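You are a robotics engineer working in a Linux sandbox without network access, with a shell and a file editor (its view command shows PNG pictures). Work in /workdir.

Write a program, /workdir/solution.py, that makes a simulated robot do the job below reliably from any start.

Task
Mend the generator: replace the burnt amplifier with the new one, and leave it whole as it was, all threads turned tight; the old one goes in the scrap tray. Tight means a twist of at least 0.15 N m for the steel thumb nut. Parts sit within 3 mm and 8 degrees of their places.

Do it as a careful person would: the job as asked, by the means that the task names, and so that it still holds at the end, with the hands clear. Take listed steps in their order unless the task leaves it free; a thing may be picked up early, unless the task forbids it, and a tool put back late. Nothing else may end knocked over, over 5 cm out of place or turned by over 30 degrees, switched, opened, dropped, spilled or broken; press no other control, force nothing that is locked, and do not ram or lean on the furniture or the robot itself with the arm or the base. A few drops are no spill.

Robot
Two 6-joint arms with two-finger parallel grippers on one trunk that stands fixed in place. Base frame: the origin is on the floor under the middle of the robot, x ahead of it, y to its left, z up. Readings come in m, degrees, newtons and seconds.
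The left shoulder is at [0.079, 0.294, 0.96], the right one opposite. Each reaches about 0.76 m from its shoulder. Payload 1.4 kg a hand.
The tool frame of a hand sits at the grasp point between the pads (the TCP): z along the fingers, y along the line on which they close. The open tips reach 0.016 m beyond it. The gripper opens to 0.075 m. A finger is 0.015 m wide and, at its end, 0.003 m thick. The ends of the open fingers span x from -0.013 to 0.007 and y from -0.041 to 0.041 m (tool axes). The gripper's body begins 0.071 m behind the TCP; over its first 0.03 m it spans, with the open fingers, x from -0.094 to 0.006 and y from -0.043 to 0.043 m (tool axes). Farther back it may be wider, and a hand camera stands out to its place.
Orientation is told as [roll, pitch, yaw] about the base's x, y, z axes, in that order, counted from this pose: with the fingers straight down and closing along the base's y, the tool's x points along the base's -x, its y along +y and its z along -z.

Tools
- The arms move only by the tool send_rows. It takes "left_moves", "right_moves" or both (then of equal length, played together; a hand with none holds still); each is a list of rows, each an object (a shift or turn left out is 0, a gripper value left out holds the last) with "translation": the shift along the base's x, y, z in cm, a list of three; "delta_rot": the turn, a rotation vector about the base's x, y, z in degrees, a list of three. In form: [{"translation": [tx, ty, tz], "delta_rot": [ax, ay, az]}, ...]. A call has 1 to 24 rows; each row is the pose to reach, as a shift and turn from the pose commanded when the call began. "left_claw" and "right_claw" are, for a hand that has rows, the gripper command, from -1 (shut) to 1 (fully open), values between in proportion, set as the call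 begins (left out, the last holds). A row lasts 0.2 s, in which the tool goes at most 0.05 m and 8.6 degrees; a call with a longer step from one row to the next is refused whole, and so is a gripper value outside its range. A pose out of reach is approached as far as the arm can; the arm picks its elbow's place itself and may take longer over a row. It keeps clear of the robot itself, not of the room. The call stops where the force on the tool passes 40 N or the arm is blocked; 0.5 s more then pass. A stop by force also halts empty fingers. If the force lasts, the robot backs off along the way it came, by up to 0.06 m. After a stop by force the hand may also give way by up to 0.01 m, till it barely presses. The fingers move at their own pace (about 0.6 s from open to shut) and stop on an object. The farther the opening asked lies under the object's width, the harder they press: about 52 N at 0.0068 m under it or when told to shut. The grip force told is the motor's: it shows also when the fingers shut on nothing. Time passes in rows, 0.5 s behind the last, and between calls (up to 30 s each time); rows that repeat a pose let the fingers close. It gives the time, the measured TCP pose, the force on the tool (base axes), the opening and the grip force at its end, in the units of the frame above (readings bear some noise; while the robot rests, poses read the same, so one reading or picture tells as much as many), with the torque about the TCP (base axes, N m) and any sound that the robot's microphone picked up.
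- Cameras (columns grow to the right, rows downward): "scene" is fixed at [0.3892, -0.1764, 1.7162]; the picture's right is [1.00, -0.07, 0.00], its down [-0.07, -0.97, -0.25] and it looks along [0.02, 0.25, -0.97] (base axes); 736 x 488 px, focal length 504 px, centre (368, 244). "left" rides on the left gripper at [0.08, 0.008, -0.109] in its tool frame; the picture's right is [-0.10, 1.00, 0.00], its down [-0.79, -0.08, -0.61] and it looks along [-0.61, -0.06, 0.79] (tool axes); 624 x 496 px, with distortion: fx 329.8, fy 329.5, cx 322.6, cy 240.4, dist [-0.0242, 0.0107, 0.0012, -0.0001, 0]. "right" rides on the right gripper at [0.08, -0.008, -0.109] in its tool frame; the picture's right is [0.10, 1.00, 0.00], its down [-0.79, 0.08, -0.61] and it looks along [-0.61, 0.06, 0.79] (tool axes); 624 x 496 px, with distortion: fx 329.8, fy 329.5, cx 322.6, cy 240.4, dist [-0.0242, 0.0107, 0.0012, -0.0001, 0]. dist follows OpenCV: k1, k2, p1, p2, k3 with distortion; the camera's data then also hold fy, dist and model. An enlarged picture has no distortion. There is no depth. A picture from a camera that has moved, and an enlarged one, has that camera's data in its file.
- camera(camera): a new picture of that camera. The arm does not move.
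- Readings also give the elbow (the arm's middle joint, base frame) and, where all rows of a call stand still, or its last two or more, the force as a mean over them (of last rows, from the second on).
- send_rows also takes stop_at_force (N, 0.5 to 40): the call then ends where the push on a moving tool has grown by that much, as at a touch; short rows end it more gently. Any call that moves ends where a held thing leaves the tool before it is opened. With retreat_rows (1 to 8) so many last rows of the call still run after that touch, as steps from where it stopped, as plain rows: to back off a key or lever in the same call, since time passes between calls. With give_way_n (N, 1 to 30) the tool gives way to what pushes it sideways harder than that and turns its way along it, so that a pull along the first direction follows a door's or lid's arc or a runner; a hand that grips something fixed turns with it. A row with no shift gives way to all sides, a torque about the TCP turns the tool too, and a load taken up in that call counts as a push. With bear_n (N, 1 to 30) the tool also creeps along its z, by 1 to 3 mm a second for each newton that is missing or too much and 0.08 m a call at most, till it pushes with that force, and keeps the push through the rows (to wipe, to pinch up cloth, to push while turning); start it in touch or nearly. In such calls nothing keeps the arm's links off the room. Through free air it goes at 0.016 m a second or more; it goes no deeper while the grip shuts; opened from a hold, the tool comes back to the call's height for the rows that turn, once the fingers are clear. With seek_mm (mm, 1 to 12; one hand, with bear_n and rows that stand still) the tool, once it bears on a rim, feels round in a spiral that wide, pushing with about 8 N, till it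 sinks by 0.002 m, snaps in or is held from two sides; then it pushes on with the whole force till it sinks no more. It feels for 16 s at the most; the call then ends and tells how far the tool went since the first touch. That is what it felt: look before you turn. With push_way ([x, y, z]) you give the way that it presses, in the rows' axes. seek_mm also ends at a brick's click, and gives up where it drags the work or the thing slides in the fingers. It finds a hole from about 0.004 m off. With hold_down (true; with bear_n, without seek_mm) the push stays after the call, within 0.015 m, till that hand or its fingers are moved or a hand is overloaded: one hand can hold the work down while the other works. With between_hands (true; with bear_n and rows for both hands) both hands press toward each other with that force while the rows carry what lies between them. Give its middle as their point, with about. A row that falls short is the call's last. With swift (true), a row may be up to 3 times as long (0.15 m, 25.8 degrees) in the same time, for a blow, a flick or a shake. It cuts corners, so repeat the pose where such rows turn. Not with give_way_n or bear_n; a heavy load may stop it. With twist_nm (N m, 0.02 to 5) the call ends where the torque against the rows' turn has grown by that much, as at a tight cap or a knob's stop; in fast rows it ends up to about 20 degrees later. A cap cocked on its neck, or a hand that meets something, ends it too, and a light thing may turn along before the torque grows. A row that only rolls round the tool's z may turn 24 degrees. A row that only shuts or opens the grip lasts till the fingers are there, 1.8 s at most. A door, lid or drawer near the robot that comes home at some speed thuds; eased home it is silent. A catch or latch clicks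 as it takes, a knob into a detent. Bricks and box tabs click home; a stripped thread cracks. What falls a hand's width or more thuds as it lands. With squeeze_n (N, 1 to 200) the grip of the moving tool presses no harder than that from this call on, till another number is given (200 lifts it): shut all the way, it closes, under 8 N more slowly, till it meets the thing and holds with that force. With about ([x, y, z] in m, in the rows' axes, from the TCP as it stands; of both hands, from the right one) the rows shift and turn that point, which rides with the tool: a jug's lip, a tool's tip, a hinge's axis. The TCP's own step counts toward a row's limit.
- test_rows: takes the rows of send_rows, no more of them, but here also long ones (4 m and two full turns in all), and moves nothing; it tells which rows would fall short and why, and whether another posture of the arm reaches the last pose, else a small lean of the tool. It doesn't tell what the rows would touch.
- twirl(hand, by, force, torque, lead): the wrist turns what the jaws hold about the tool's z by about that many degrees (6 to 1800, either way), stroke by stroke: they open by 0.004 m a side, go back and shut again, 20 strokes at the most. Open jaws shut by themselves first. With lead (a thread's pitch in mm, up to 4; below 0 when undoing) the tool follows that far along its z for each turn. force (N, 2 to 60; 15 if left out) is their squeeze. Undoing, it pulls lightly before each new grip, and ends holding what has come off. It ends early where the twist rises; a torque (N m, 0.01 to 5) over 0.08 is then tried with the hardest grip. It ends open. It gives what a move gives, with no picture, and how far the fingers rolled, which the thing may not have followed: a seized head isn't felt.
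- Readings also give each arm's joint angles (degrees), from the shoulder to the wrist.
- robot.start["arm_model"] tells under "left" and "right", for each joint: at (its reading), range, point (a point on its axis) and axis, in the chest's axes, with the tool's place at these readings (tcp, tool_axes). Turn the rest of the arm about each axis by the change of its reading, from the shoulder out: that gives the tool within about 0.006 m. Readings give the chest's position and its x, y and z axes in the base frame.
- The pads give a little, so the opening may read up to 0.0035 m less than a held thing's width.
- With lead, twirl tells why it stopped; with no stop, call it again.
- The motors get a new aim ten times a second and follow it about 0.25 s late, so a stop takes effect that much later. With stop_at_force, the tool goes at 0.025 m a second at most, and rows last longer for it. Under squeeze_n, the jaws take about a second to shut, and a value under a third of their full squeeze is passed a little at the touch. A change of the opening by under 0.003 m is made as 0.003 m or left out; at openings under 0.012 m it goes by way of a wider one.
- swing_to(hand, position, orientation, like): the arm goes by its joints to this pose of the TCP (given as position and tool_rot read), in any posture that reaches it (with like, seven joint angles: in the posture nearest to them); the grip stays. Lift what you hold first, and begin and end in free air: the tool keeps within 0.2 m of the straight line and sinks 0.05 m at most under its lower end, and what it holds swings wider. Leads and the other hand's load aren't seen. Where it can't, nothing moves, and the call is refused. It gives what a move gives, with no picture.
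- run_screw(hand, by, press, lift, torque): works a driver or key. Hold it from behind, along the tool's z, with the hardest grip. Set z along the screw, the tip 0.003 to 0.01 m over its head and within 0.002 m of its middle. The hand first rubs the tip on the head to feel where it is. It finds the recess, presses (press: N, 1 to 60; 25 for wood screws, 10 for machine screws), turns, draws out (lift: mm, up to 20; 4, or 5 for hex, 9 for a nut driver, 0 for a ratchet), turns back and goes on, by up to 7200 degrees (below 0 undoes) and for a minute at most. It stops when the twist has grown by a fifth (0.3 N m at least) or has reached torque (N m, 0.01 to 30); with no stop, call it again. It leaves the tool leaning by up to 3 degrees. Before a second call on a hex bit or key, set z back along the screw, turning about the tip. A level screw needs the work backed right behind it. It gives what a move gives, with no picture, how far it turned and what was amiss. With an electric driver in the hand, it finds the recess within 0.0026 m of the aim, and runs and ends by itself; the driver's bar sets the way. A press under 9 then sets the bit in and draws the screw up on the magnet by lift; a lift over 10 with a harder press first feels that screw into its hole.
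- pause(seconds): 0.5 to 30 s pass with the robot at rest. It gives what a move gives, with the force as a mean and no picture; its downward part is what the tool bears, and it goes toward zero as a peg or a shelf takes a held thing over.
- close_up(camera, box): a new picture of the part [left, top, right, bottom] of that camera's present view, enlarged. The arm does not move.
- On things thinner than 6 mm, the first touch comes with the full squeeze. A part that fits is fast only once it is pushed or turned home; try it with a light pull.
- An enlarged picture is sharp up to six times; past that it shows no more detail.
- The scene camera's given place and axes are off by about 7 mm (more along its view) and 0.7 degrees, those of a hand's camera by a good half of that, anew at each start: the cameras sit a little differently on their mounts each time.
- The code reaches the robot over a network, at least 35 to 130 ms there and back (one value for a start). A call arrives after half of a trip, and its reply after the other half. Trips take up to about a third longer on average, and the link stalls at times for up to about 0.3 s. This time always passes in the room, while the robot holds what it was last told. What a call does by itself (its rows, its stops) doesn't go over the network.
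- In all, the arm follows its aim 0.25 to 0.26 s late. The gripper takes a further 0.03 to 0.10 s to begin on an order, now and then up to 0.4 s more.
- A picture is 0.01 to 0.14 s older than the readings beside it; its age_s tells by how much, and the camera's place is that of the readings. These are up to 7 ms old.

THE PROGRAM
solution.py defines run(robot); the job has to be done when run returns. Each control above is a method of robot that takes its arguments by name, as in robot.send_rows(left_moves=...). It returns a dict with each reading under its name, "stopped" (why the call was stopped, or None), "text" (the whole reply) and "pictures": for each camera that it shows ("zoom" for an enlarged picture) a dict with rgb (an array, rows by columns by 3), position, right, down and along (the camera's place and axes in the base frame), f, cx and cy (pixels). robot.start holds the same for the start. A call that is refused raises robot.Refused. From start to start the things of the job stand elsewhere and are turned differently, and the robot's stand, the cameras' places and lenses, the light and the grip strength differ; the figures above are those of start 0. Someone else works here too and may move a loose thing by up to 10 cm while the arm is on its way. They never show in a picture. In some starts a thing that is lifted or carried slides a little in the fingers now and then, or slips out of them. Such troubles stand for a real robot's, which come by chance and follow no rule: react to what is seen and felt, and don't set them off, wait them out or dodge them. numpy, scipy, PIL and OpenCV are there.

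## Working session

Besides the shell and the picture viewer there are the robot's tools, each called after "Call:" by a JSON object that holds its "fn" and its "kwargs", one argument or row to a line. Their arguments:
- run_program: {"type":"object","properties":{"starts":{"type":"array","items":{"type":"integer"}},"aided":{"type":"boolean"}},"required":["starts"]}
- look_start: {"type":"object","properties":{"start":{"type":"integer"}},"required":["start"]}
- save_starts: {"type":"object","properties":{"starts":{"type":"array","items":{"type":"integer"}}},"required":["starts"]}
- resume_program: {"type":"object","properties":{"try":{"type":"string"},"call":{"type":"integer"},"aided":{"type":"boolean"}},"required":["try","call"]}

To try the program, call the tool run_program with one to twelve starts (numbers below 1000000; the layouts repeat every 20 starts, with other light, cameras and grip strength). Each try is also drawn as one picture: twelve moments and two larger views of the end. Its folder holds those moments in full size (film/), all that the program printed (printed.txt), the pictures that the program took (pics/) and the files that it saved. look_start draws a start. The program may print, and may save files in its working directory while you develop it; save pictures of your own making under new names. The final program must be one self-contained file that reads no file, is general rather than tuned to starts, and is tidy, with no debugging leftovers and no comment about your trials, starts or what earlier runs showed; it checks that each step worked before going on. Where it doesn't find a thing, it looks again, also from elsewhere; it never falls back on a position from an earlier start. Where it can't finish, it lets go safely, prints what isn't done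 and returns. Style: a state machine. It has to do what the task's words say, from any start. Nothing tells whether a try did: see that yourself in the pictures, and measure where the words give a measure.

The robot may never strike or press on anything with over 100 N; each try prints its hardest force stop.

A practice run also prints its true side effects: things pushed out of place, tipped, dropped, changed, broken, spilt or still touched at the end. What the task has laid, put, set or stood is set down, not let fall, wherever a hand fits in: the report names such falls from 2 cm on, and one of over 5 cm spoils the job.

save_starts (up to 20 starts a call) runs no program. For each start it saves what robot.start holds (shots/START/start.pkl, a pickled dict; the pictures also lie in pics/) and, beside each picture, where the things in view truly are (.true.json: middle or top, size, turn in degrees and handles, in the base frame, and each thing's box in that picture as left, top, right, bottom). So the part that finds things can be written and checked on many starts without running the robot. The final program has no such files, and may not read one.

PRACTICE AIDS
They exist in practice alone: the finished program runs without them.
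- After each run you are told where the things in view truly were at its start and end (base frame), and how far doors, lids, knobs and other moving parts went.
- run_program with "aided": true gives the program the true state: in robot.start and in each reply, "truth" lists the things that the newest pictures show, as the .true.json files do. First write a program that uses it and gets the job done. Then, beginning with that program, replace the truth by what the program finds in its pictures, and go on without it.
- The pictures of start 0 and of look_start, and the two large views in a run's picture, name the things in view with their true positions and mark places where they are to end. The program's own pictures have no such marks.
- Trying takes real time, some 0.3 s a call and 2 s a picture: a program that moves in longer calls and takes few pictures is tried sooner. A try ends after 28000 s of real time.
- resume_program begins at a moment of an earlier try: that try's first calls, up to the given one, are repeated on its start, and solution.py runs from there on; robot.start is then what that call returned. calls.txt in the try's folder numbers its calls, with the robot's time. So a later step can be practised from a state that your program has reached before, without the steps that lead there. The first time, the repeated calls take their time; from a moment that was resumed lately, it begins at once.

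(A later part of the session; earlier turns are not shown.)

```bash
cd /workdir && cat src/d_arm.py src/e_bench.py
```

```text
# --------------------------------------------------------------------------------------- arm

class Arm:
    """One soft arm, with a model of where its hand truly is that its camera keeps up to date."""

    JOINTS = [0, 1, 3, 4, 5, 6]
    FRICTION = np.array([.3, .9, -.75, .55, .45, .5])       # the lag at which each joint sticks
    STIFFNESS = np.radians([80, 80, 80, 10, 10, 10])        # N m for a degree
    # Offsets of the joints, of the arm's foot and of the tool: first doubt, and drift per look.
    DOUBT = np.array([1, 1, 1, 3, 2, 2, 25, 25, 12, .6, .6, 3, 2, 1, 3, .3, .3, .3])
    DRIFT = np.array([.03] * 6 + [.3, .3, .1, .01, .01, .03] + [0] * 6)
    WRIST = [(-44, 0, -110), (-44, 0, -200)]                # in the tool frame
    BODY = 255.0                # the wrist stays beyond this x, clear of the robot's body
    NEAREST = 190.0             # that the grasp point comes to the arm's foot

    def __init__(self, robot, side):
        self.robot, self.side = robot, side
        start, model = robot.start, robot.start["arm_model"][side]
        chest = frame(1000 * np.array(start["chest position"]) - MAT_LEVEL * UP, square_axes(start["chest axes"]))
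        self.pivots = carry(chest, 1000 * np.array(model["point"])[self.JOINTS])
        axes = np.array(model["axis"])[self.JOINTS] @ chest[:3, :3].T
        self.axes = axes / length(axes, axis=1, keepdims=True)
        self.zero = np.array(model["at"])[self.JOINTS]
        self.tool = chest @ frame(1000 * np.array(model["tcp"]), square_axes(model["tool_axes"]))
        self.limits = np.array(model["range"])[self.JOINTS].T
        self.foot = self.pivots[0, :2]
        self.take_reading(start)
        self.command = self.read                    # as the robot counts it
        self.sag = np.zeros(6)                      # of the reading from the command
        self.mount = invert(self.read) @ Picture(start["pictures"][side]).pose
        self.mount_checked = False
        self.offsets = np.zeros(18)
        self.covariance = np.diag(self.DOUBT ** 2)
        self.remainder = np.eye(4)                  # what the offsets left of the last look
        self.looks = 0
        self.held = None
        self.whole_view = None
        self.heard = set()
        self.refused = []                           # goals that the arm turned out not to reach

    def take_reading(self, reply):
        value = lambda name: np.array(reply[f"{self.side}_{name}"], float)
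        axes = Rotation.from_euler("xyz", value("tool_rot"), degrees=True).as_matrix() @ FINGERS_DOWN
        self.read = frame(1000 * value("position") - MAT_LEVEL * UP, axes)
        self.joints = value("joint angles")[self.JOINTS]
        self.opening = 1000 * float(value("opening"))
        self.force, self.torque = value("contact_force"), value("moment")

    # ---- kinematics, for any number of postures at once

    def chain(self, joints):
        """The tool's pose, and its change (shift, turn) for a degree of each joint."""
        link, pivots, axes = np.eye(4), [], []
        for k, (pivot, axis) in enumerate(zip(self.pivots, self.axes)):
            spin = turn((joints[..., k, None] - self.zero[k]) * axis)
            link = link @ frame(pivot - spin @ pivot, spin)
            pivots.append(link[..., :3, :3] @ pivot + link[..., :3, 3])
            axes.append(link[..., :3, :3] @ axis)
        tool, pivots, axes = link @ self.tool, np.stack(pivots, -2), np.stack(axes, -2)
        return tool, np.concatenate([np.radians(np.cross(axes, tool[..., None, :3, 3] - pivots)), axes], -1)

    def posture(self, poses):
        """Joint angles for poses, and how far each is from the end of the arm's range."""
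        bearing = self.bearing(poses[..., :3, 3])
        roll = (yaw_of(poses) - bearing + 180) % 360 - 180
        joints = np.stack(np.broadcast_arrays(bearing * self.axes[0, 2], 45.0, 85.0, 45.0, 90.0,
                                              roll * np.sign(self.axes[5, 2])), -1)
        weight = np.array([1, 1, 1, 3, 3, 3])
        for _ in range(14):
            tool, slopes = self.chain(joints)
            slopes, miss = slopes * weight, gap(poses, tool) * weight
            step = np.linalg.solve(slopes @ np.swapaxes(slopes, -1, -2) + 0.01 * np.eye(6),
                                   slopes @ miss[..., None])[..., 0]
            joints = joints + step * 25 / np.maximum(abs(step).max(-1, keepdims=True), 25)
            joints[..., 2] = np.maximum(joints[..., 2], 10)
        room = np.minimum(joints - self.limits[0], self.limits[1] - joints) - (0, 0, 22, 0, 0, 5)
        return joints, np.where(length(miss, axis=-1) < 1, room.min(-1), -90)

    def truly(self, read, joints, offsets):
        slopes = self.chain(joints + offsets[..., :6] / 2)[1]
        bent = moved(read, (offsets[..., None, :6] @ slopes)[..., 0, :])
        return nudge(offsets[..., 6:12]) @ bent @ nudge(offsets[..., 12:])

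    @property
    def pose(self):
        """Where the hand truly is."""
        return self.remainder @ self.truly(self.read, self.joints, self.offsets)

    def reading_at(self, poses, rounds=3):
        """What the arm reads when the hand truly is at the poses."""
        read = poses
        for _ in range(rounds):
            joints = self.posture(read)[0]
            read = read @ invert(self.remainder @ self.truly(read, joints, self.offsets)) @ poses
        return read

    def reach(self, poses):
        """Degrees to spare in the joints, at the poses and over them; and the turn of the wrist."""
        read = self.reading_at(np.array([poses, aloft(poses)]), 1)
        joints, room = self.posture(read)
        barred = length(poses[..., :2, 3] - self.foot, axis=-1) < self.NEAREST
        barred |= carry(read[0], self.WRIST)[..., 0].min(-1) < self.BODY
        for miss in (gap(read[0], goal) for goal in self.refused):
            barred |= (length(miss[..., :2], axis=-1) < 25) & (length(miss[..., 3:], axis=-1) < 20)
        return np.where(barred, -90, room.min(0)), joints[0, ..., 5]

    def bearing(self, places):
        out = places[..., :2] - self.foot
        return np.degrees(np.arctan2(out[..., 1], out[..., 0]))

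    def learn(self, seen):
        """Takes in a pose of the hand that its camera measured (an iterated Kalman step)."""
        covariance, before = self.covariance + np.diag(self.DRIFT ** 2), self.offsets
        noise = np.diag(np.square([.8, .8, .8, .25, .25, .25]))
        trials = np.vstack([np.zeros(18), 1e-3 * np.eye(18)])
        for _ in range(3):
            misses = gap(self.truly(self.read, self.joints, self.offsets + trials), seen)
            slopes = (misses[1:] - misses[0]).T / 1e-3
            gain = covariance @ slopes.T @ invert(slopes @ covariance @ slopes.T + noise)
            self.offsets = before + gain @ (slopes @ (self.offsets - before) - misses[0])
        self.covariance = covariance - gain @ slopes @ covariance
        self.remainder = seen @ invert(self.truly(self.read, self.joints, self.offsets))
        self.looks += 1

    # ---- camera

    def picture(self, around=None):
        """A picture from the hand's camera; with points of the world, an enlarged one of these."""
        if around is None:
            picture = self.whole_view = Picture(self.robot.camera(camera=self.side)["pictures"][self.side])
        else:
            self.whole_view.pose = self.pose @ self.mount
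            box = self.whole_view.box_round(around, 12)
            picture = Picture(self.robot.close_up(camera=self.side, box=box)["pictures"]["zoom"])
        if not self.mount_checked:
            picture.pose = self.mount
            fingers = fit(picture, lambda eye: finger_outline(self.opening), np.eye(4), 9, [10] * 3 + [.25] * 3)
            if not fingers.good:
                raise Trouble(f"the {self.side} camera does not show the fingers clearly")
            self.mount, self.mount_checked = invert(fingers.pose) @ self.mount, True
        picture.pose = self.pose @ self.mount
        for solid in hand_solids(self.opening):
            picture.hide(carry(self.pose, solid))
        return picture

    # ---- motion

    def send(self, commands, opening=None, **options):
        """Plays commands. Tells whether a stop on twist ended them; any other stop is trouble."""
        pace = 3 if options.get("swift") else 1
        commands = self.relieved(np.array(commands))
        commands = [row for start, end in zip([self.command, *commands], commands)
                    for row in self.straight(start, end, 48 * pace, 8.4 * pace)]
        for first in range(0, len(commands), 24):
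            part = np.array(commands[first:first + 24])
            rows = [{"translation": list(row[:3] / 10), "delta_rot": list(row[3:])}
                    for row in gap(part, self.command)]
            call = {f"{self.side}_moves": rows, **options}
            if opening is not None and first == 0:
                call[f"{self.side}_claw"] = float(np.clip(opening / 37.5 - 1, -1, 1))
            reply = self.robot.send_rows(**call)
            self.take_reading(reply)
            self.heard.update(re.findall(r"\w+", " ".join(re.findall(r"heard:(.*)", reply["text"]))))
            short = re.search(r"out of reach.*?row (\d+)", reply["text"])
            if short and not reply["stopped"]:
                self.command = [self.command, *part][int(short[1]) - 1]
                self.refused.append(commands[-1])
                raise Trouble(f"the {self.side} arm does not reach that far")
            self.command = self.read if reply["stopped"] else part[-1]
            if reply["stopped"] and "twist_nm" in options and self.holding:
                return True
            if reply["stopped"]:
                raise Trouble(f"the {self.side} arm stopped: {reply['stopped']}")
        return False

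    def relieved(self, commands):
        """The commands, leant outwards where the wrist could not bend far enough for them."""
        leans = np.arange(0, 30, 0.5)
        for k in np.flatnonzero(self.posture(commands)[1] < 0):
            axis = turn(self.bearing(commands[k, :3, 3]) * UP) @ (0, -1, 0)
            trials = moved(commands[k], np.outer(leans, (0, 0, 0, *axis)))
            commands[k] = trials[(self.posture(trials)[1] > 0).argmax()]
        return commands

    def aim(self, poses, force=0.0):
        """Commands under which the hand rests at the poses, bearing down with that force."""
        read = self.reading_at(poses)
        slopes = self.chain(self.posture(read)[0])[1]
        lag = -np.asarray(force)[..., None] * np.degrees(slopes[..., 2]) / 1000 / self.STIFFNESS
        return moved(read, self.sag + (lag[..., None, :] @ slopes)[..., 0, :])

    def straight(self, start, end, step, angle=8.0):
        change = gap(end, start)
        count = int(max(length(change[:3]) / step, length(change[3:]) / angle)) + 1
        return list(moved(start, np.outer(np.arange(1, count + 1) / count, change)))

    def shaken(self, commands, amounts):
        """Commands with a to and fro in each joint that frees it from its friction."""
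        swing = self.FRICTION @ self.chain(self.posture(commands[-1])[0])[1]
        return list(moved(np.array(commands), np.outer(amounts, swing)))

    def ending(self, command, calm):
        amounts = (0, 2, -1.8, 1.6, -1.4, 1.2, -1, .7, 0) if calm else (0,)
        return self.shaken([command] * len(amounts), amounts)

    def go(self, pose, step=25.0, force=0.0):
        """Straight to a pose."""
        rows = self.straight(self.command, self.aim(pose, force), step)
        self.send(rows + rows[-1:])

    def travel(self, pose, calm=False, opening=None):
        """Up to a safe height, across by the joints, and straight down to a pose."""
        rows, goal = [self.command], self.aim(pose)
        if self.pose[2, 3] < TRAVEL_HEIGHT - 5:
            rows += self.straight(self.command, self.aim(aloft(self.pose)), 25)
        ends = np.array([rows[-1], self.aim(aloft(pose))])
        path = self.chain(np.linspace(*self.posture(ends)[0], 201))[0]
        path = moved(path, np.linspace(*gap(ends, path[[0, -1]]), 201))
        path[:, 2, 3] = np.maximum(path[:, 2, 3], ends[:, 2, 3].min())
        steps, pace = gap(path[1:], path[:-1]), 36 if self.held is None else 20
        effort = np.cumsum(np.maximum(length(steps[:, :3], axis=1) / pace, length(steps[:, 3:], axis=1) / 7.4))
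        rows += list(path[1:][np.searchsorted(effort, np.linspace(0, effort[-1], int(effort[-1]) + 2)[1:])])
        rows += [rows[-1]] + self.straight(rows[-1], goal, 25)
        self.send(rows[1:] + self.ending(goal, calm), opening)

    def ease(self, pose, step=3.0, force=None):
        """Slowly and exactly to a pose close by; gives the miss.

        With a force the hand is meant to bear on something there. In free air the miss corrects
        later aims.
        """
        rows = self.straight(self.command, self.aim(pose, force or 0), step, 3)
        fading = [-1.6, 1.45, -1.3, 1.15, -1, .85, -.6, 0]
        amounts = [1.6 * (-1) ** k for k in range(len(rows))][::-1] + fading
        self.send(self.shaken(rows + rows[-1:] * len(fading), amounts))
        if force is None:
            self.sag += np.clip(gap(self.command, self.read) - self.sag, -8, 8) * (.5, .5, .4, .4, .4, .4)
        return pose[:3, 3] - self.pose[:3, 3]

    def settle(self, pose, within=1.2):
        for _ in range(3):
            if length(self.ease(pose) * (1, 1, .6)) < within:
                break

    def shoulder_stroke(self):
        """Shift and turn of the hand for each degree by which the shoulder alone lowers it."""
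        slope = self.chain(self.joints)[1][1]
        return -np.sign(slope[2]) * slope

    def grip(self, opening, squeeze=200):
        self.send([self.command], opening, squeeze_n=squeeze)

    @property
    def holding(self):
        return self.held is not None and self.held.kind.fills(self.opening)

    def rolling(self, pose, by, step, rise=0.0):
        """Poses that turn the hand about the vertical through its grasp point."""
        shares = np.linspace(0, 1, int(np.ceil(abs(by) / step)) + 1)[1:]
        return moved(pose, np.outer(shares, (0, 0, rise, 0, 0, by)))


# ------------------------------------------------------------------------------------- bench

@dataclass(eq=False)
class Thing:
    name: str
    make: Kind
    seat: tuple = None          # its place in the generator
    fitted: bool = False
    rise: float = 0.0           # how far a nut is up its thread
    fallen: bool = False        # it left the fingers by itself and has not been set upright since
    attitude: Kind = None       # how it lies then, once that has been seen
    pose: np.ndarray = None     # in the world, while it lies loose
    grip: np.ndarray = None     # in the tool frame, while it is held

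    @property
    def kind(self):
        return self.attitude or self.make


class Generator:
    """The case and whatever is fitted on top of it, as one thing."""

    name, make, fitted, fallen = "generator", OPEN_CASE, False, False
< truncated lines 286-380 >
...dds to the map what has the colour of the mat round the generator and hangs together with it."""
        colours = picture.squarely(self.cells)
        under = self.footprint(self.generator.pose, OPEN_CASE.size)
        sample = colours[(self.bare | self.footprint(self.generator.pose, (260, 200))) & ~under]
        sample = sample[np.isfinite(sample[:, 0])]
        if len(sample) < 100:
            return
        off = np.nan_to_num(colours - np.median(sample, 0), nan=9)
        alike = (np.ptp(off, axis=-1) < 0.13) & (abs(off.mean(-1)) < 0.55)
        alike = cv2.morphologyEx(alike.astype(np.uint8), cv2.MORPH_OPEN, np.ones((3, 3), np.uint8))
        near = self.footprint(self.generator.pose, np.add(OPEN_CASE.size, 16))
        labels = cv2.connectedComponents((alike | self.bare | near).astype(np.uint8))[1]
        mat = (labels == labels[under][0]).astype(np.uint8)
        self.bare = cv2.morphologyEx(mat, cv2.MORPH_CLOSE, np.ones((3, 3), np.uint8)) > 0

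    # ---- points of view

    def scene(self, around=None):
        """A picture from the fixed camera; with points of the world, an enlarged one of these."""
        if around is None:
            self.overview = Picture(self.robot.camera(camera="scene")["pictures"]["scene"])
            return self.overview
        box = self.overview.box_round(around, 12)
        return Picture(self.robot.close_up(camera="scene", box=box)["pictures"]["zoom"])

    def view(self, arm, around=None):
        picture = arm.picture(around)
        if arm.held is not None:
            picture.hide(carry(arm.pose @ arm.held.grip, box_corners(arm.held.kind.size)))
        return picture

    def enlarged(self, look, pose, size):
        """An enlarged picture of a box; without the generator where that may stand in front of it."""
        picture = look(carry(pose, box_corners(size)))
        if self.generator.pose is None or pose[2, 3] > 15:
            return picture
        places = carry(invert(self.generator.pose), [pose[:3, 3], picture.pose[:3, 3]])[:, :2]
        thing, eye = np.trunc(np.clip(2 * places / OPEN_CASE.size[:2], -1, 1))
        return picture.without([self.body()]) if thing.any() and (thing * eye < 1).all() else picture

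    def vantage(self, arm, point, height, swing=0.0):
        """A pose of the hand from which its camera looks outwards at a point, leaning if that is far."""
        lean, shift = np.array(list(product((0, 12, 24, 36), (0, 25, 50, *range(-40, -281, -40)))), float).T
        back = 10 + height * np.tan(np.radians(lean)) - np.minimum(shift, 0)
        place = np.outer(np.maximum(shift, 0), (1, 0, 0)) + point * (1, 1, 0) + height * UP
        poses = (level(place, arm.bearing(point)) @ frame(np.outer(back, (-1, 0, 0)), turn(np.outer(lean, (0, -1, 0))))
                 @ hand_down((0, 0, 0), swing))
        return poses[np.argmin(lean + 0.6 * abs(shift) + 50 * np.maximum(4 - arm.reach(poses)[0], 0))]

    def lookouts(self, arm):
        """Poses from which an arm sees the bench: from close to its foot, then all round the generator."""
        side = np.sign(arm.foot[1])
        poses = [level((*arm.foot, 0), -bearing * side) @ hand_down((210, 0, 200)) for bearing in (50, 0)]
        if self.generator.pose is not None:
            poses += [self.vantage(arm, self.generator.pose[:3, 3], 170, swing) for swing in (0, -55, 55, -100, 100)]
        return poses

    def views(self):
        """Ways to look over the whole bench, one camera after the other; and the leeway that each needs."""
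        yield self.scene, 2
        for arm in sorted(self.arms, key=lambda arm: -arm.looks):
            for pose in self.lookouts(arm):
                self.employ(arm)
                with suppress(Trouble):
                    arm.travel(pose, opening=70)
                yield partial(self.view, arm), 2 if arm.looks else 7
            self.rest(arm)
            yield self.scene, 2

    def rest(self, arm):
        """Takes an arm back and to its own side, out of the way."""
        side = np.sign(arm.foot[1])
        pose = hand_down((*(arm.foot + (130, 150 * side)), 205), 49 * side)
        if length(arm.pose[:3, 3] - pose[:3, 3]) > 50:
            arm.travel(pose)

    def employ(self, arm):
        """Makes room for an arm."""
        for other in self.arms:
            if other is not arm:
                self.rest(other)
        self.working = arm

    def calibrate(self, arm):
        """Pins down an arm's offsets by three views of the generator."""
        for height, swing in ((150, 0), (130, 45), (130, -45), (115, 0), (170, 25), (170, -25)):
            if arm.looks < 3:
                self.employ(arm)
                with suppress(Trouble):
                    arm.travel(self.vantage(arm, self.generator.pose[:3, 3], height, swing), opening=70)
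                    self.chart(self.sight(arm))
        if arm.looks < 3:
            raise Trouble(f"the {arm.side} camera gets no clear view of the generator")

    # ---- the generator, which also tells each arm where its hand is

    def sight(self, arm, disturbed=False):
        """Looks at the generator from the hand. That corrects the hand's pose, or else, where the
        generator may have moved or plainly has, the generator's."""
        generator, kind = self.generator, self.generator.kind
        picture = self.view(arm)
        found = fit(picture, kind.outline, generator.pose, 5, [3, 3, 3, 1, 1, 1])
        if arm.looks < 2 or disturbed or not found.good:
            found = self.match(picture, kind, generator.pose, [15, 15, 15, 5, 5, 5], 140, range(-45, 46, 3))
        if not found.good:
            raise Trouble("the generator is not in view")
        surprise = gap(found.pose, generator.pose)
        if arm.looks >= 3 and (disturbed or length(surprise[:2]) > 5 or abs(surprise[5]) > 1.5):
            generator.pose = on_mat(found.pose)
        correction = generator.pose @ invert(found.pose)
        arm.learn(correction @ arm.pose)
        picture.pose = correction @ picture.pose
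        return picture

    # ---- loose, fitted and held things

    def match(self, picture, kind, guess, doubt, radius=0, yaws=(0,)):
        """The best fit of a thing from a guess; with a radius, also from searches round the guess,
        there and nearer to and farther from the camera."""
        doubt = np.multiply(doubt, (1, 1, 1, 1, 1, 1 if kind.period else 0.001))
        sight, fits = picture.pose[:3, 3] - guess[:3, 3], []
        for nearer in (None, 0, -1, 1, -2, 2) if radius else (None,):
            start = guess
            if nearer is not None:
                plane = frame(nearer * doubt[2] * sight / length(sight)) @ guess
                start = next(search(picture, kind, plane, radius, yaws))[1]
            fits += [fit(picture, kind.outline, start @ level((x, y, 0), yaw), kind.reach, doubt, kind.rough)
                     for x, y, yaw in kind.aliases]
            best = max(fits, key=lambda found: found.merit)
            if best.good and best.matched > 0.85:
                break
        return best

    def measure(self, look, thing, guess, leeway=1.0, evidence=0.15):
        """Takes the exact pose of a loose thing from an enlarged picture, if it is near the guess.

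        Gives the share of its edges that match; it was found if that is over its kind's likeness.
        """
        kind = thing.kind
        picture = self.enlarged(look, guess, np.add(kind.size, (16, 16, 0)))
        found = self.match(picture, kind, guess, leeway * np.array([5, 5, 3, .7, .7, 6]), 8, range(-9, 10, 3))
        matched = found.matched * (found.matched * found.seen > evidence)
        if matched > kind.likeness:
            thing.pose = found.pose if thing.fallen else level(found.pose[:3, 3], yaw_of(found.pose))
        return matched

    def suspects(self, kind, floors, radius):
        """The likeliest poses for a thing, the best first.

        A floor is a picture, a pose in whose plane it is searched, and a map of what speaks against each place.
        """
        yaws = np.arange(-kind.period / 2, kind.period / 2, 6)
        searches = [search(picture, kind, around, radius, yaws, partial(self.lookup, handicap))
                    for picture, around, handicap in floors]
        return [guess for score, guess in islice(merge(*searches, key=lambda result: -result[0]), 5) if score > 0.22]

    def detect(self, look, picture, thing, around, radius, leeway=1.0):
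        """Searches a picture for a thing that stands upright, and checks the likeliest places enlarged."""
        others = [other for other in self.standing(but=thing) if (thing, other) != (self.burnt, self.tray)]
        floor = picture.without(map(self.box_of, others)), around, self.beyond_mat() > 30
        return any(self.measure(look, thing, guess, leeway, 0.4) > thing.kind.likeness
                   for guess in self.suspects(thing.kind, [floor], radius))

    def find(self, thing):
        around = level(self.MIDDLE, 0 if thing.pose is None else yaw_of(thing.pose))
        if not any(self.detect(look, look(), thing, around, 400, leeway) for look, leeway in self.views()):
            raise Trouble(f"the {thing.name} is nowhere to be seen")

    def inspect(self, arm, thing):
        """Measures a loose thing from above; it may have been moved since it was last seen."""
        for swing in (0, 50):
            height = (85 if thing.kind.size[0] < 50 else 125) + swing
            arm.travel(self.vantage(arm, thing.pose[:3, 3], height, swing), opening=70)
            if self.detect(partial(self.view, arm), self.view(arm), thing, on_mat(thing.pose), 140):
                return
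        if thing.kind.attitudes:
            thing.fallen = True
        else:
            self.find(thing)
        raise Trouble(f"the {thing.name} was not where it had been")

    def offset_of(self, arm, thing):
        """How far a part in the generator is from its seat; None if it is not seen there."""
        seat = self.pose_of(thing)
        picture = self.view(arm, carry(seat, box_corners(np.add(thing.kind.size, (12, 12, 0)))))
        found = self.match(picture, thing.kind, seat, [.5, .5, 4, 1, 1, 1])
        return gap(found.pose, seat) if found.good else None

    def regard(self, arm):
        """Measures how the held thing sits in the fingers."""
        kind, guess = arm.held.kind, arm.pose @ arm.held.grip
        picture = arm.picture(carry(guess, box_corners(np.add(kind.size, (12, 12, 0)))))
        doubt = [3, 3, 3, 2, 2, 2]
        found = self.match(picture, kind, guess, doubt)
        if not found.good:
            found = self.match(picture, kind, guess, np.multiply(doubt, (3, 3, 1, 3, 3, 3)), 15)
        if found.good:
            arm.held.grip = invert(arm.pose) @ found.pose
        return found.good

    # ---- things that fell

    def recognise(self, picture, kinds, guess):
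        """The best fit, and its kind, for a thing that lies in an unknown way near the guess."""
        fits, doubt, relief = [], [10, 10, 6, 8, 8, 10], self.relief()

        def rank(pair):
            found, kind = pair
            afloat = (found.pose - resting(found.pose, kind.size))[2, 3] - self.lookup(relief, found.pose[:3, 3])
            return lean_of(found.pose) / 600 + min(abs(afloat) / 150, 0.1) - found.certainty

        for kind, slanting in product(kinds, (False, True)):
            starts = [slide(picture, kind, frame(guess[:3, 3]) @ pose)
                      for pose in kind.postures() if (lean_of(pose) > 1) == slanting]
            starts.sort(key=lambda start: -start[0])
            fits += [(self.match(picture, kind, pose, doubt), kind) for _, pose in starts[:4]]
        for (found, kind), way in product(sorted(fits, key=rank)[:2], range(0, 360, 90)):
            fits.append((self.match(picture, kind, found.pose @ frame(3.5 * turn(way * UP)[0]), doubt), kind))
        return min(fits, key=rank)

    def spot(self, look, thing, radius):
        """Searches a view for a thing that fell, and takes the most certain sighting if it is good enough.

        It is less likely where the mat never was bare, and where an unsure sighting has led to nothing.
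        """
        kinds, relief, beyond = thing.make.attitudes, self.relief(), self.beyond_mat()
        small = [other for other in self.things if other is not thing and other.kind.size[0] < 50
                 and (other in self.standing() or other.fitted and other in self.generator.parts)]
        picture = look().without(map(self.box_of, small))
        handicap = 0.15 * ~(self.bare | self.footprint(self.tray.pose, (66, 56)) | (beyond > 0)) + (beyond > 90)
        beside = picture.without([self.body()])
        if thing is self.cover:
            relief, beside, handicap = COVER_TOP * (relief > 0), picture, beyond > 90
        floors = [(picture if z else beside, raised(on_mat(thing.pose), z), 2 * handicap + (relief != z))
                  for z in np.unique(relief)]
        best, tried = (0.13, None, None), []
        for guess in chain(*zip_longest(*(self.suspects(kind, floors, radius) for kind in kinds))):
            if guess is None or close_to(guess, tried):
                continue
            tried.append(guess)
            zoom = self.enlarged(look, guess, np.add(thing.make.size, (24, 24, 6)))
            found, kind = self.recognise(zoom, kinds, guess)
            margin = found.certainty - kind.likeness - self.lookup(handicap, found.pose[:3, 3])
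            margin -= 0.08 * (margin < 0.3) * close_to(found.pose, self.sightings)
            margin -= close_to(found.pose, map(self.pose_of, small))
            best = max(best, (margin, found.pose, kind), key=lambda sighting: sighting[0])
            if margin > 0.3:
                break
        if best[1] is not None:
            _, pose, thing.attitude = best
            thing.pose = max(pose, resting(pose, thing.kind.size), key=lambda each: each[2, 3])
        return best[1] is not None

    def seek(self, thing):
        """Finds a thing that fell, and how it lies: from close by where it was lost or is seen from afar."""
        views, height = self.views(), 115 if thing.make.size[0] < 50 else 155
        while True:
            for swing in (0, 50, -50):
                arm, aim = self.nearest_arm(thing.pose), thing.pose[:3, 3]
                self.employ(arm)
                with suppress(Trouble):
                    arm.travel(self.vantage(arm, aim, height + abs(swing), swing), opening=70)
                    if thing is not self.cover and length(aim[:2] - self.generator.pose[:2, 3]) < 110:
                        self.sight(arm)
                seen = self.spot(partial(self.view, arm), thing, 160)
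                if seen and (swing or length(thing.pose[:2, 3] - aim[:2]) < 70):
                    self.sightings.append(thing.pose)
                    return
            if not any(self.spot(look, thing, 400) for look, _ in views):
                raise Trouble(f"the {thing.name} is nowhere to be seen")
```

```bash
cd /workdir && sed -n 20,125p src/e_bench.py; cat src/f_plan.py
```

```text
class Generator:
    """The case and whatever is fitted on top of it, as one thing."""

    name, make, fitted, fallen = "generator", OPEN_CASE, False, False

    def __init__(self, cover, knobs, nuts):
        self.cover, self.parts = cover, [cover, *knobs, *nuts]
        self.pose = self.grip = None
        self.home = None        # where it stood before it was drawn near

    def outline(self, eye):
        return np.vstack([outline_at(frame(part.seat + part.rise * UP), part.kind.outline, eye)
                          for part in self.parts if part.fitted])

    @property
    def kind(self):
        if not self.cover.fitted:
            return OPEN_CASE
        patches = [posed(part.kind.patches, frame(part.seat))
                   for part in self.parts if part.fitted and part.kind is not NUT]
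        return replace(OPEN_CASE, period=360, outline=self.outline, patches=np.vstack(patches), span=7)


class Bench:
    """What is known of the things on the bench, and the looking that keeps it true."""

    MIDDLE, CELL, CELLS = np.array([400.0, 50.0, 0.0]), 4.0, 130    # of the map of the mat

    def __init__(self, robot):
        self.robot = robot
        self.arms = [Arm(robot, side) for side in ("left", "right")]
        self.cover = Thing("cover", COVER, COVER_SEAT, True)
        self.knobs = [Thing(f"{name} knob", KNOB, seat, True) for name, seat in zip(("pitch", "volume"), KNOB_SEATS)]
        self.nuts = [Thing(f"{name} nut", NUT, seat, True) for name, seat in zip(("left", "right"), NUT_SEATS)]
        self.burnt = Thing("burnt amplifier", BURNT_AMPLIFIER, AMPLIFIER_SEAT, True)
        self.new = Thing("new amplifier", NEW_AMPLIFIER, AMPLIFIER_SEAT)
        self.tray = Thing("scrap tray", TRAY)
        self.generator = Generator(self.cover, self.knobs, self.nuts)
        self.things = [self.generator, self.cover, *self.knobs, *self.nuts, self.burnt, self.new, self.tray]
        self.cells = self.MIDDLE + grid(self.CELLS, self.CELL)
        self.bare = np.zeros(self.cells.shape[:2], bool)    # where the mat itself was seen
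        self.overview = None                                # the last whole picture of the scene
        self.sightings = []                                 # of a fallen thing, as long as they led to nothing
        self.working = None                                 # the arm that is over the bench

    def seat_of(self, thing):
        return self.generator.pose @ frame(thing.seat)

    def pose_of(self, thing):
        return raised(self.seat_of(thing), thing.rise) if thing.fitted else thing.pose

    def standing(self, but=None):
        """The things that stand on the bench by themselves."""
        return [thing for thing in self.things if thing is not but and thing.pose is not None
                and not thing.fitted and not thing.fallen and thing.grip is None]

    def box_of(self, thing):
        return carry(self.pose_of(thing), box_corners(thing.kind.size))

    def in_tray(self, thing):
        return (abs((invert(self.tray.pose) @ thing.pose)[:2, 3]) < np.array(TRAY.size[:2]) / 2 - 12).all()

    def body(self):
        """The corners of the generator without what stands on it."""
        return carry(self.generator.pose, box_corners((*OPEN_CASE.size[:2], COVER_TOP)))

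    def nearest_arm(self, pose):
        return min(self.arms, key=lambda arm: length(pose[:2, 3] - arm.foot))

    # ---- the map of the mat

    def lookup(self, layer, points):
        index = np.round((points - self.MIDDLE)[..., :2] / self.CELL).astype(int) + self.CELLS
        column, row = np.moveaxis(np.clip(index, 0, 2 * self.CELLS), -1, 0)
        return layer[row, column]

    def footprint(self, pose, size):
        return (abs(carry(invert(pose), self.cells)[..., :2]) < np.array(size[:2]) / 2).all(-1)

    def depth_in(self, layer):
        """For each cell, how far it lies inside the marked ones."""
        return self.CELL * cv2.distanceTransform(layer.astype(np.uint8), cv2.DIST_L2, 5)

    def beyond_mat(self):
        """For each cell, how far it lies outside the mat."""
        mat = np.full(self.bare.shape, not self.bare.any(), np.uint8)
        if self.bare.any():
            cv2.fillConvexPoly(mat, cv2.convexHull(cv2.findNonZero(self.bare.astype(np.uint8))), 1)
        return self.depth_in(mat == 0)

    def relief(self):
        """For each cell, the height of the floor on which a small thing would come to rest."""
        generator, closed = self.generator.pose, self.cover.fitted
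        boss = length(self.cells - carry(generator, [(*BOSS, 0)]), axis=-1) < 20
        return np.select([boss & closed, self.footprint(generator, np.subtract(OPEN_CASE.size, 8))],
                         [BOSS_TOP, COVER_TOP if closed else CASE_FLOOR])

    def chart(self, picture):
        """Adds to the map what has the colour of the mat round the generator and hangs together with it."""
        colours = picture.squarely(self.cells)
        under = self.footprint(self.generator.pose, OPEN_CASE.size)
        sample = colours[(self.bare | self.footprint(self.generator.pose, (260, 200))) & ~under]
        sample = sample[np.isfinite(sample[:, 0])]
        if len(sample) < 100:
            return
        off = np.nan_to_num(colours - np.median(sample, 0), nan=9)
# ---------------------------------------------------------------------------------- planning

def grasps(kind):
    """Poses of the hand, in a thing's frame, in which it holds the thing; and for each of them
    those from which it can shut on it, which may also lean a little sideways."""
    yaw, pitch = np.array(list(product(kind.yaws, range(-42, 43, 7))), float).T
    roll = np.array((0, -7, 7, -14, 14) if len(kind.yaws) <= 4 else (0,), float)
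    lift = lambda angle, half: np.outer(half * abs(np.sin(np.radians(angle))), UP)
    tips = hand_down(kind.hold - TIP * UP + lift(pitch, 6), yaw) @ frame(axes=turn(np.outer(pitch, (0, 1, 0))))
    slanting = frame(lift(roll, kind.width / 2)) @ tips[:, None] @ frame(axes=turn(np.outer(roll, (1, 0, 0))))
    return tips @ frame(-TIP * UP), slanting @ frame(-TIP * UP)


def tips_over(kind, holds):
    """Whether, from each hold, a hand that swings through the vertical turns a toppled thing towards standing."""
    return (holds[..., 0, 2] < -0.5) | (lean_of(holds) > 30) & (kind.tilt == 180)


class Planner:
    """Chooses arms, grasps and places by their cost; what cannot be done costs NEVER."""

    NEVER = 1000.0
    RELAY = 45.0                # of laying a thing down on its way and taking it anew
    CROSSBAR = 135.0            # the robot's own beam overhangs the bench up to this x
    WRIST = box_corners((110, 90, 130)) + (-60, 0, -240)        # in the tool frame

    def __init__(self, bench):
        self.bench = bench
        self.failed = []        # poses of the hand in which it did not get hold of a thing

    def obstacles(self, target, seated):
        """Pose, size and corner radius of what stands in the way of a hand at the target."""
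        bench = self.bench
        things = [part for part in bench.generator.parts if part.fitted] + ([] if seated else bench.standing())
        return [(bench.pose_of(thing) @ frame(place), size, radius) for thing in things
                if thing is not target and (thing, target) != (bench.cover, bench.generator)
                for place, size, radius in thing.make.solids]

    def cost(self, arm, poses, target, seated=False):
        """Of taking the open hand down to each of the poses."""
        shape, poses = poses.shape[:-2], poses.reshape(-1, 4, 4)
        costs = np.full(len(poses), self.NEVER)
        near = np.flatnonzero(length(poses[:, :2, 3] - arm.foot, axis=1) < 520 + 5 * lean_of(poses))
        if len(near):
            room, wrist = arm.reach(poses[near])
            near, room, wrist = near[room > 1], room[room > 1], wrist[room > 1]
            costs[near] = (lean_of(poses[near]) + 0.04 * abs(wrist) + np.maximum(8 - room, 0)
                           + self.crowding(poses[near], target, seated))
        return np.minimum(costs, self.NEVER).reshape(shape)

    def crowding(self, poses, target, seated):
        bench = self.bench
        hand = np.unique(hand_points(target.kind.opening).round(), axis=0)
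        points = carry(poses, hand)
        over_floor = points[..., 2] - bench.lookup(bench.relief(), points) + 7 - 0.08 * length(hand, axis=1)
        clearance = np.minimum(points[..., 0] - self.CROSSBAR, over_floor).min(-1)
        for pose, size, radius in self.obstacles(target, seated):
            local = carry(invert(pose), points)
            beside = length(np.maximum(abs(local[..., :2]) - np.array(size[:2]) / 2 + radius, 0), axis=-1) - radius
            clearance = np.minimum(clearance, np.maximum(beside, local[..., 2] - size[2]).min(-1))
        low_over_unknown = ((points[..., 2] < 9) & ~bench.lookup(bench.bare, points)).any(-1)
        hand_out, wrist_out = (bench.lookup(bench.beyond_mat(), each).max(-1)
                               for each in (points, carry(poses, self.WRIST)))
        astray = np.maximum(hand_out - 30, 0) / 5 + np.maximum(wrist_out - 50, 0) * (lean_of(poses) > 15)
        costs = 4 * np.maximum(7 - clearance, 0) + 12 * low_over_unknown + astray
        return np.where(clearance < 1, self.NEVER, costs)

    def setting(self, arm, thing, holds, goals, seated):
        """Cost of setting a thing at each of the goals (poses, penalties) with each hold."""
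        costs = np.full((len(holds), len(goals[0])), self.NEVER)
        usable = lean_of(holds) < (6 if seated else 90)
        costs[usable] = self.cost(arm, goals[0] @ holds[usable, None], thing, seated) + goals[1]
        return costs

    def taking(self, thing, arms, onward=None):
        """The best arm and grasp for a thing; onward: for each arm, what each hold costs later."""
        holds, approaches = grasps(thing.kind)
        usable = lean_of(approaches) < (1 if thing.fitted else 90)
        costs = np.full((len(arms), *usable.shape), self.NEVER)
        poses = self.bench.pose_of(thing) @ approaches[usable]
        in_vain = sum((length(miss[:, :2], axis=1) < 20) & (length(miss[:, 3:], axis=1) < 50)
                      for miss in (gap(poses, pose) for pose in self.failed))
        for cost, arm in zip(costs, arms):
            cost[usable] = self.cost(arm, poses, thing, thing.fitted) + 50 * in_vain
            cost += 8 * (arm is not self.bench.working)
            if onward is not None:
                cost += onward[arm][:, None]
        if costs.min() >= self.NEVER:
            raise Trouble(f"no hand can get at the {thing.name}")
        index, hold, slant = np.unravel_index(costs.argmin(), costs.shape)
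        return arms[index], holds[hold], approaches[hold, slant]

    def elbow_room(self, thing, poses, keep_free=()):
        """How much bare mat a thing would have all round it at each of the poses."""
        bench = self.bench
        free = bench.bare.copy()
        for pose, size in [*keep_free, *((other.pose, other.kind.size) for other in bench.standing(but=thing))]:
            free &= ~bench.footprint(pose, size)
        points = (grid(5, 0.1) * thing.kind.size).reshape(-1, 3)
        return bench.lookup(bench.depth_in(free), carry(poses, points)).min(-1)

    def free_spots(self, thing, margin, yaws, keep_free=()):
        """Poses on the bare mat where a thing has that margin all round."""
        bench = self.bench
        every = np.s_[::2, ::2] if thing.kind.size[0] > 100 else np.s_[::4, ::4]
        places = bench.cells[every][bench.bare[every]]
        spots = level(places[:, None], yaw_of(bench.generator.pose) + np.array(yaws)).reshape(-1, 4, 4)
        return spots[self.elbow_room(thing, spots, keep_free) > margin]

    def parking(self, arm, thing, grasp, onward=None):
        """Where to lay a thing that the arm holds in that grasp: close by, and well inside the mat
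        if it can roll. onward: the next arm and grasps for it."""
        bench, keep_free = self.bench, [(thing.pose, thing.kind.size)] * bool(thing.kind.tilt)
        if thing is not bench.cover and bench.cover.fitted:
            with suppress(Trouble):
                keep_free.append((self.parking(arm, bench.cover, hand_down(COVER.hold)), np.add(COVER.size, 24)))
        for margin in (28, 18, 9) if thing is not bench.cover else (18, 10, 5):
            spots = self.free_spots(thing, margin, range(0, 360, 30), keep_free)
            away = sum(length(spots[:, :2, 3] - pose[:2, 3], axis=1) for pose in (bench.generator.pose, arm.pose))
            if not thing.make.period:
                away += 5 * np.maximum(100 - bench.lookup(bench.depth_in(bench.beyond_mat() == 0), spots[:, :3, 3]), 0)
            spots, away = spots[np.argsort(away)[:2400]], np.sort(away)[:2400]
            costs = self.cost(arm, spots @ grasp, thing) + away / 20
            if onward is not None:
                costs += self.cost(onward[0], spots[:, None] @ onward[1], thing).min(1, initial=self.NEVER / 2)
            if len(spots) and costs.min() < self.NEVER:
                return spots[costs.argmin()]
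        raise Trouble(f"there is no room for the {thing.name}")

    def tipping(self, arm, thing):
        """Where and how to lay a toppled thing: nearly a quarter turn nearer to standing if it is held
        so, and such that it can be taken for the next one."""
        kind, hold = thing.kind, invert(thing.grip)
        axis = np.cross(hold[:3, 2], -UP)
        for lean in (42, 35) if tips_over(kind, hold) else ():
            tipped = resting(frame(axes=turn(axis / length(axis) * (lean_of(hold) + lean))), kind.size)
            with suppress(Trouble):
                return self.parking(arm, thing, tipped @ hold, (arm, hold[None]) if kind.tilt == 180 else None) @ tipped
        holds = grasps(kind)[0]
        return self.parking(arm, thing, hold, (arm, holds[tips_over(kind, holds) & (lean_of(holds) > 40)][:4]))

    def seats(self, thing):
        """The poses in which a part is at home; a knob is best put back as it was turned."""
        yaws = np.arange(0, 360, thing.kind.period or 30)
        turned = np.minimum(yaws, 360 - yaws) if thing.kind is KNOB else 0 * yaws
        return self.bench.seat_of(thing) @ level((0, 0, 0), yaws), np.minimum(turned, 30)

    def tray_places(self):
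        """Poses for the burnt amplifier on the floor of the tray, and what speaks against each."""
        offsets = [(0, 0), (-12, 0), (12, 0), (0, -9), (0, 9)]
        x, y, yaw, tilt = np.array([(*offset, yaw, tilt) for offset, yaw, tilt
                                    in product(offsets, range(0, 360, 30), (0, -11, 11, -22, 22))], float).T
        tipped = resting(frame(axes=turn(np.outer(tilt, (0, 1, 0)))), BURNT_AMPLIFIER.size)
        places = level(np.column_stack([x, y, 0 * x + TRAY_FLOOR]), yaw) @ tipped
        return on_mat(self.bench.tray.pose) @ places, abs(tilt) / 2 + np.hypot(x, y) / 2

    def stroke_range(self, arm, place):
        """The widest sweep of the hand's yaw about a point."""
        yaws = arm.bearing(place) + np.arange(-130, 131, 2.0)
        barred = np.flatnonzero(np.r_[True, arm.reach(hand_down(place, yaws))[0] < 1, True])
        widest = np.diff(barred).argmax()
        if barred[widest + 1] - barred[widest] < 30:
            raise Trouble("a nut is out of reach")
        return yaws[barred[widest]], yaws[barred[widest + 1] - 2]

    def workplace(self, arm):
        """The nearest pose of the generator at which the arm can turn both nuts freely."""
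        generator = self.bench.generator
        spots = np.concatenate([[generator.pose], self.free_spots(generator, 6, [0])])
        away = length(spots[:, :2, 3] - generator.pose[:2, 3], axis=1)
        ways = moved(generator.pose, np.multiply.outer((.25, .5, .75), gap(spots, generator.pose)))
        passable = (away == 0) | (away < 180) & (self.elbow_room(generator, ways).min(0) > 0)
        spots, away = spots[passable], away[passable]
        places = carry(spots, np.add(NUT_SEATS, NUT.hold))[:, :, None]
        room = arm.reach(hand_down(places, arm.bearing(places) + (-70, 0, 70)))[0].min((1, 2))
        if room[0] > 8:
            return generator.pose
        return spots[np.argmin(away + 20 * np.maximum(16 - room, 0))]
```

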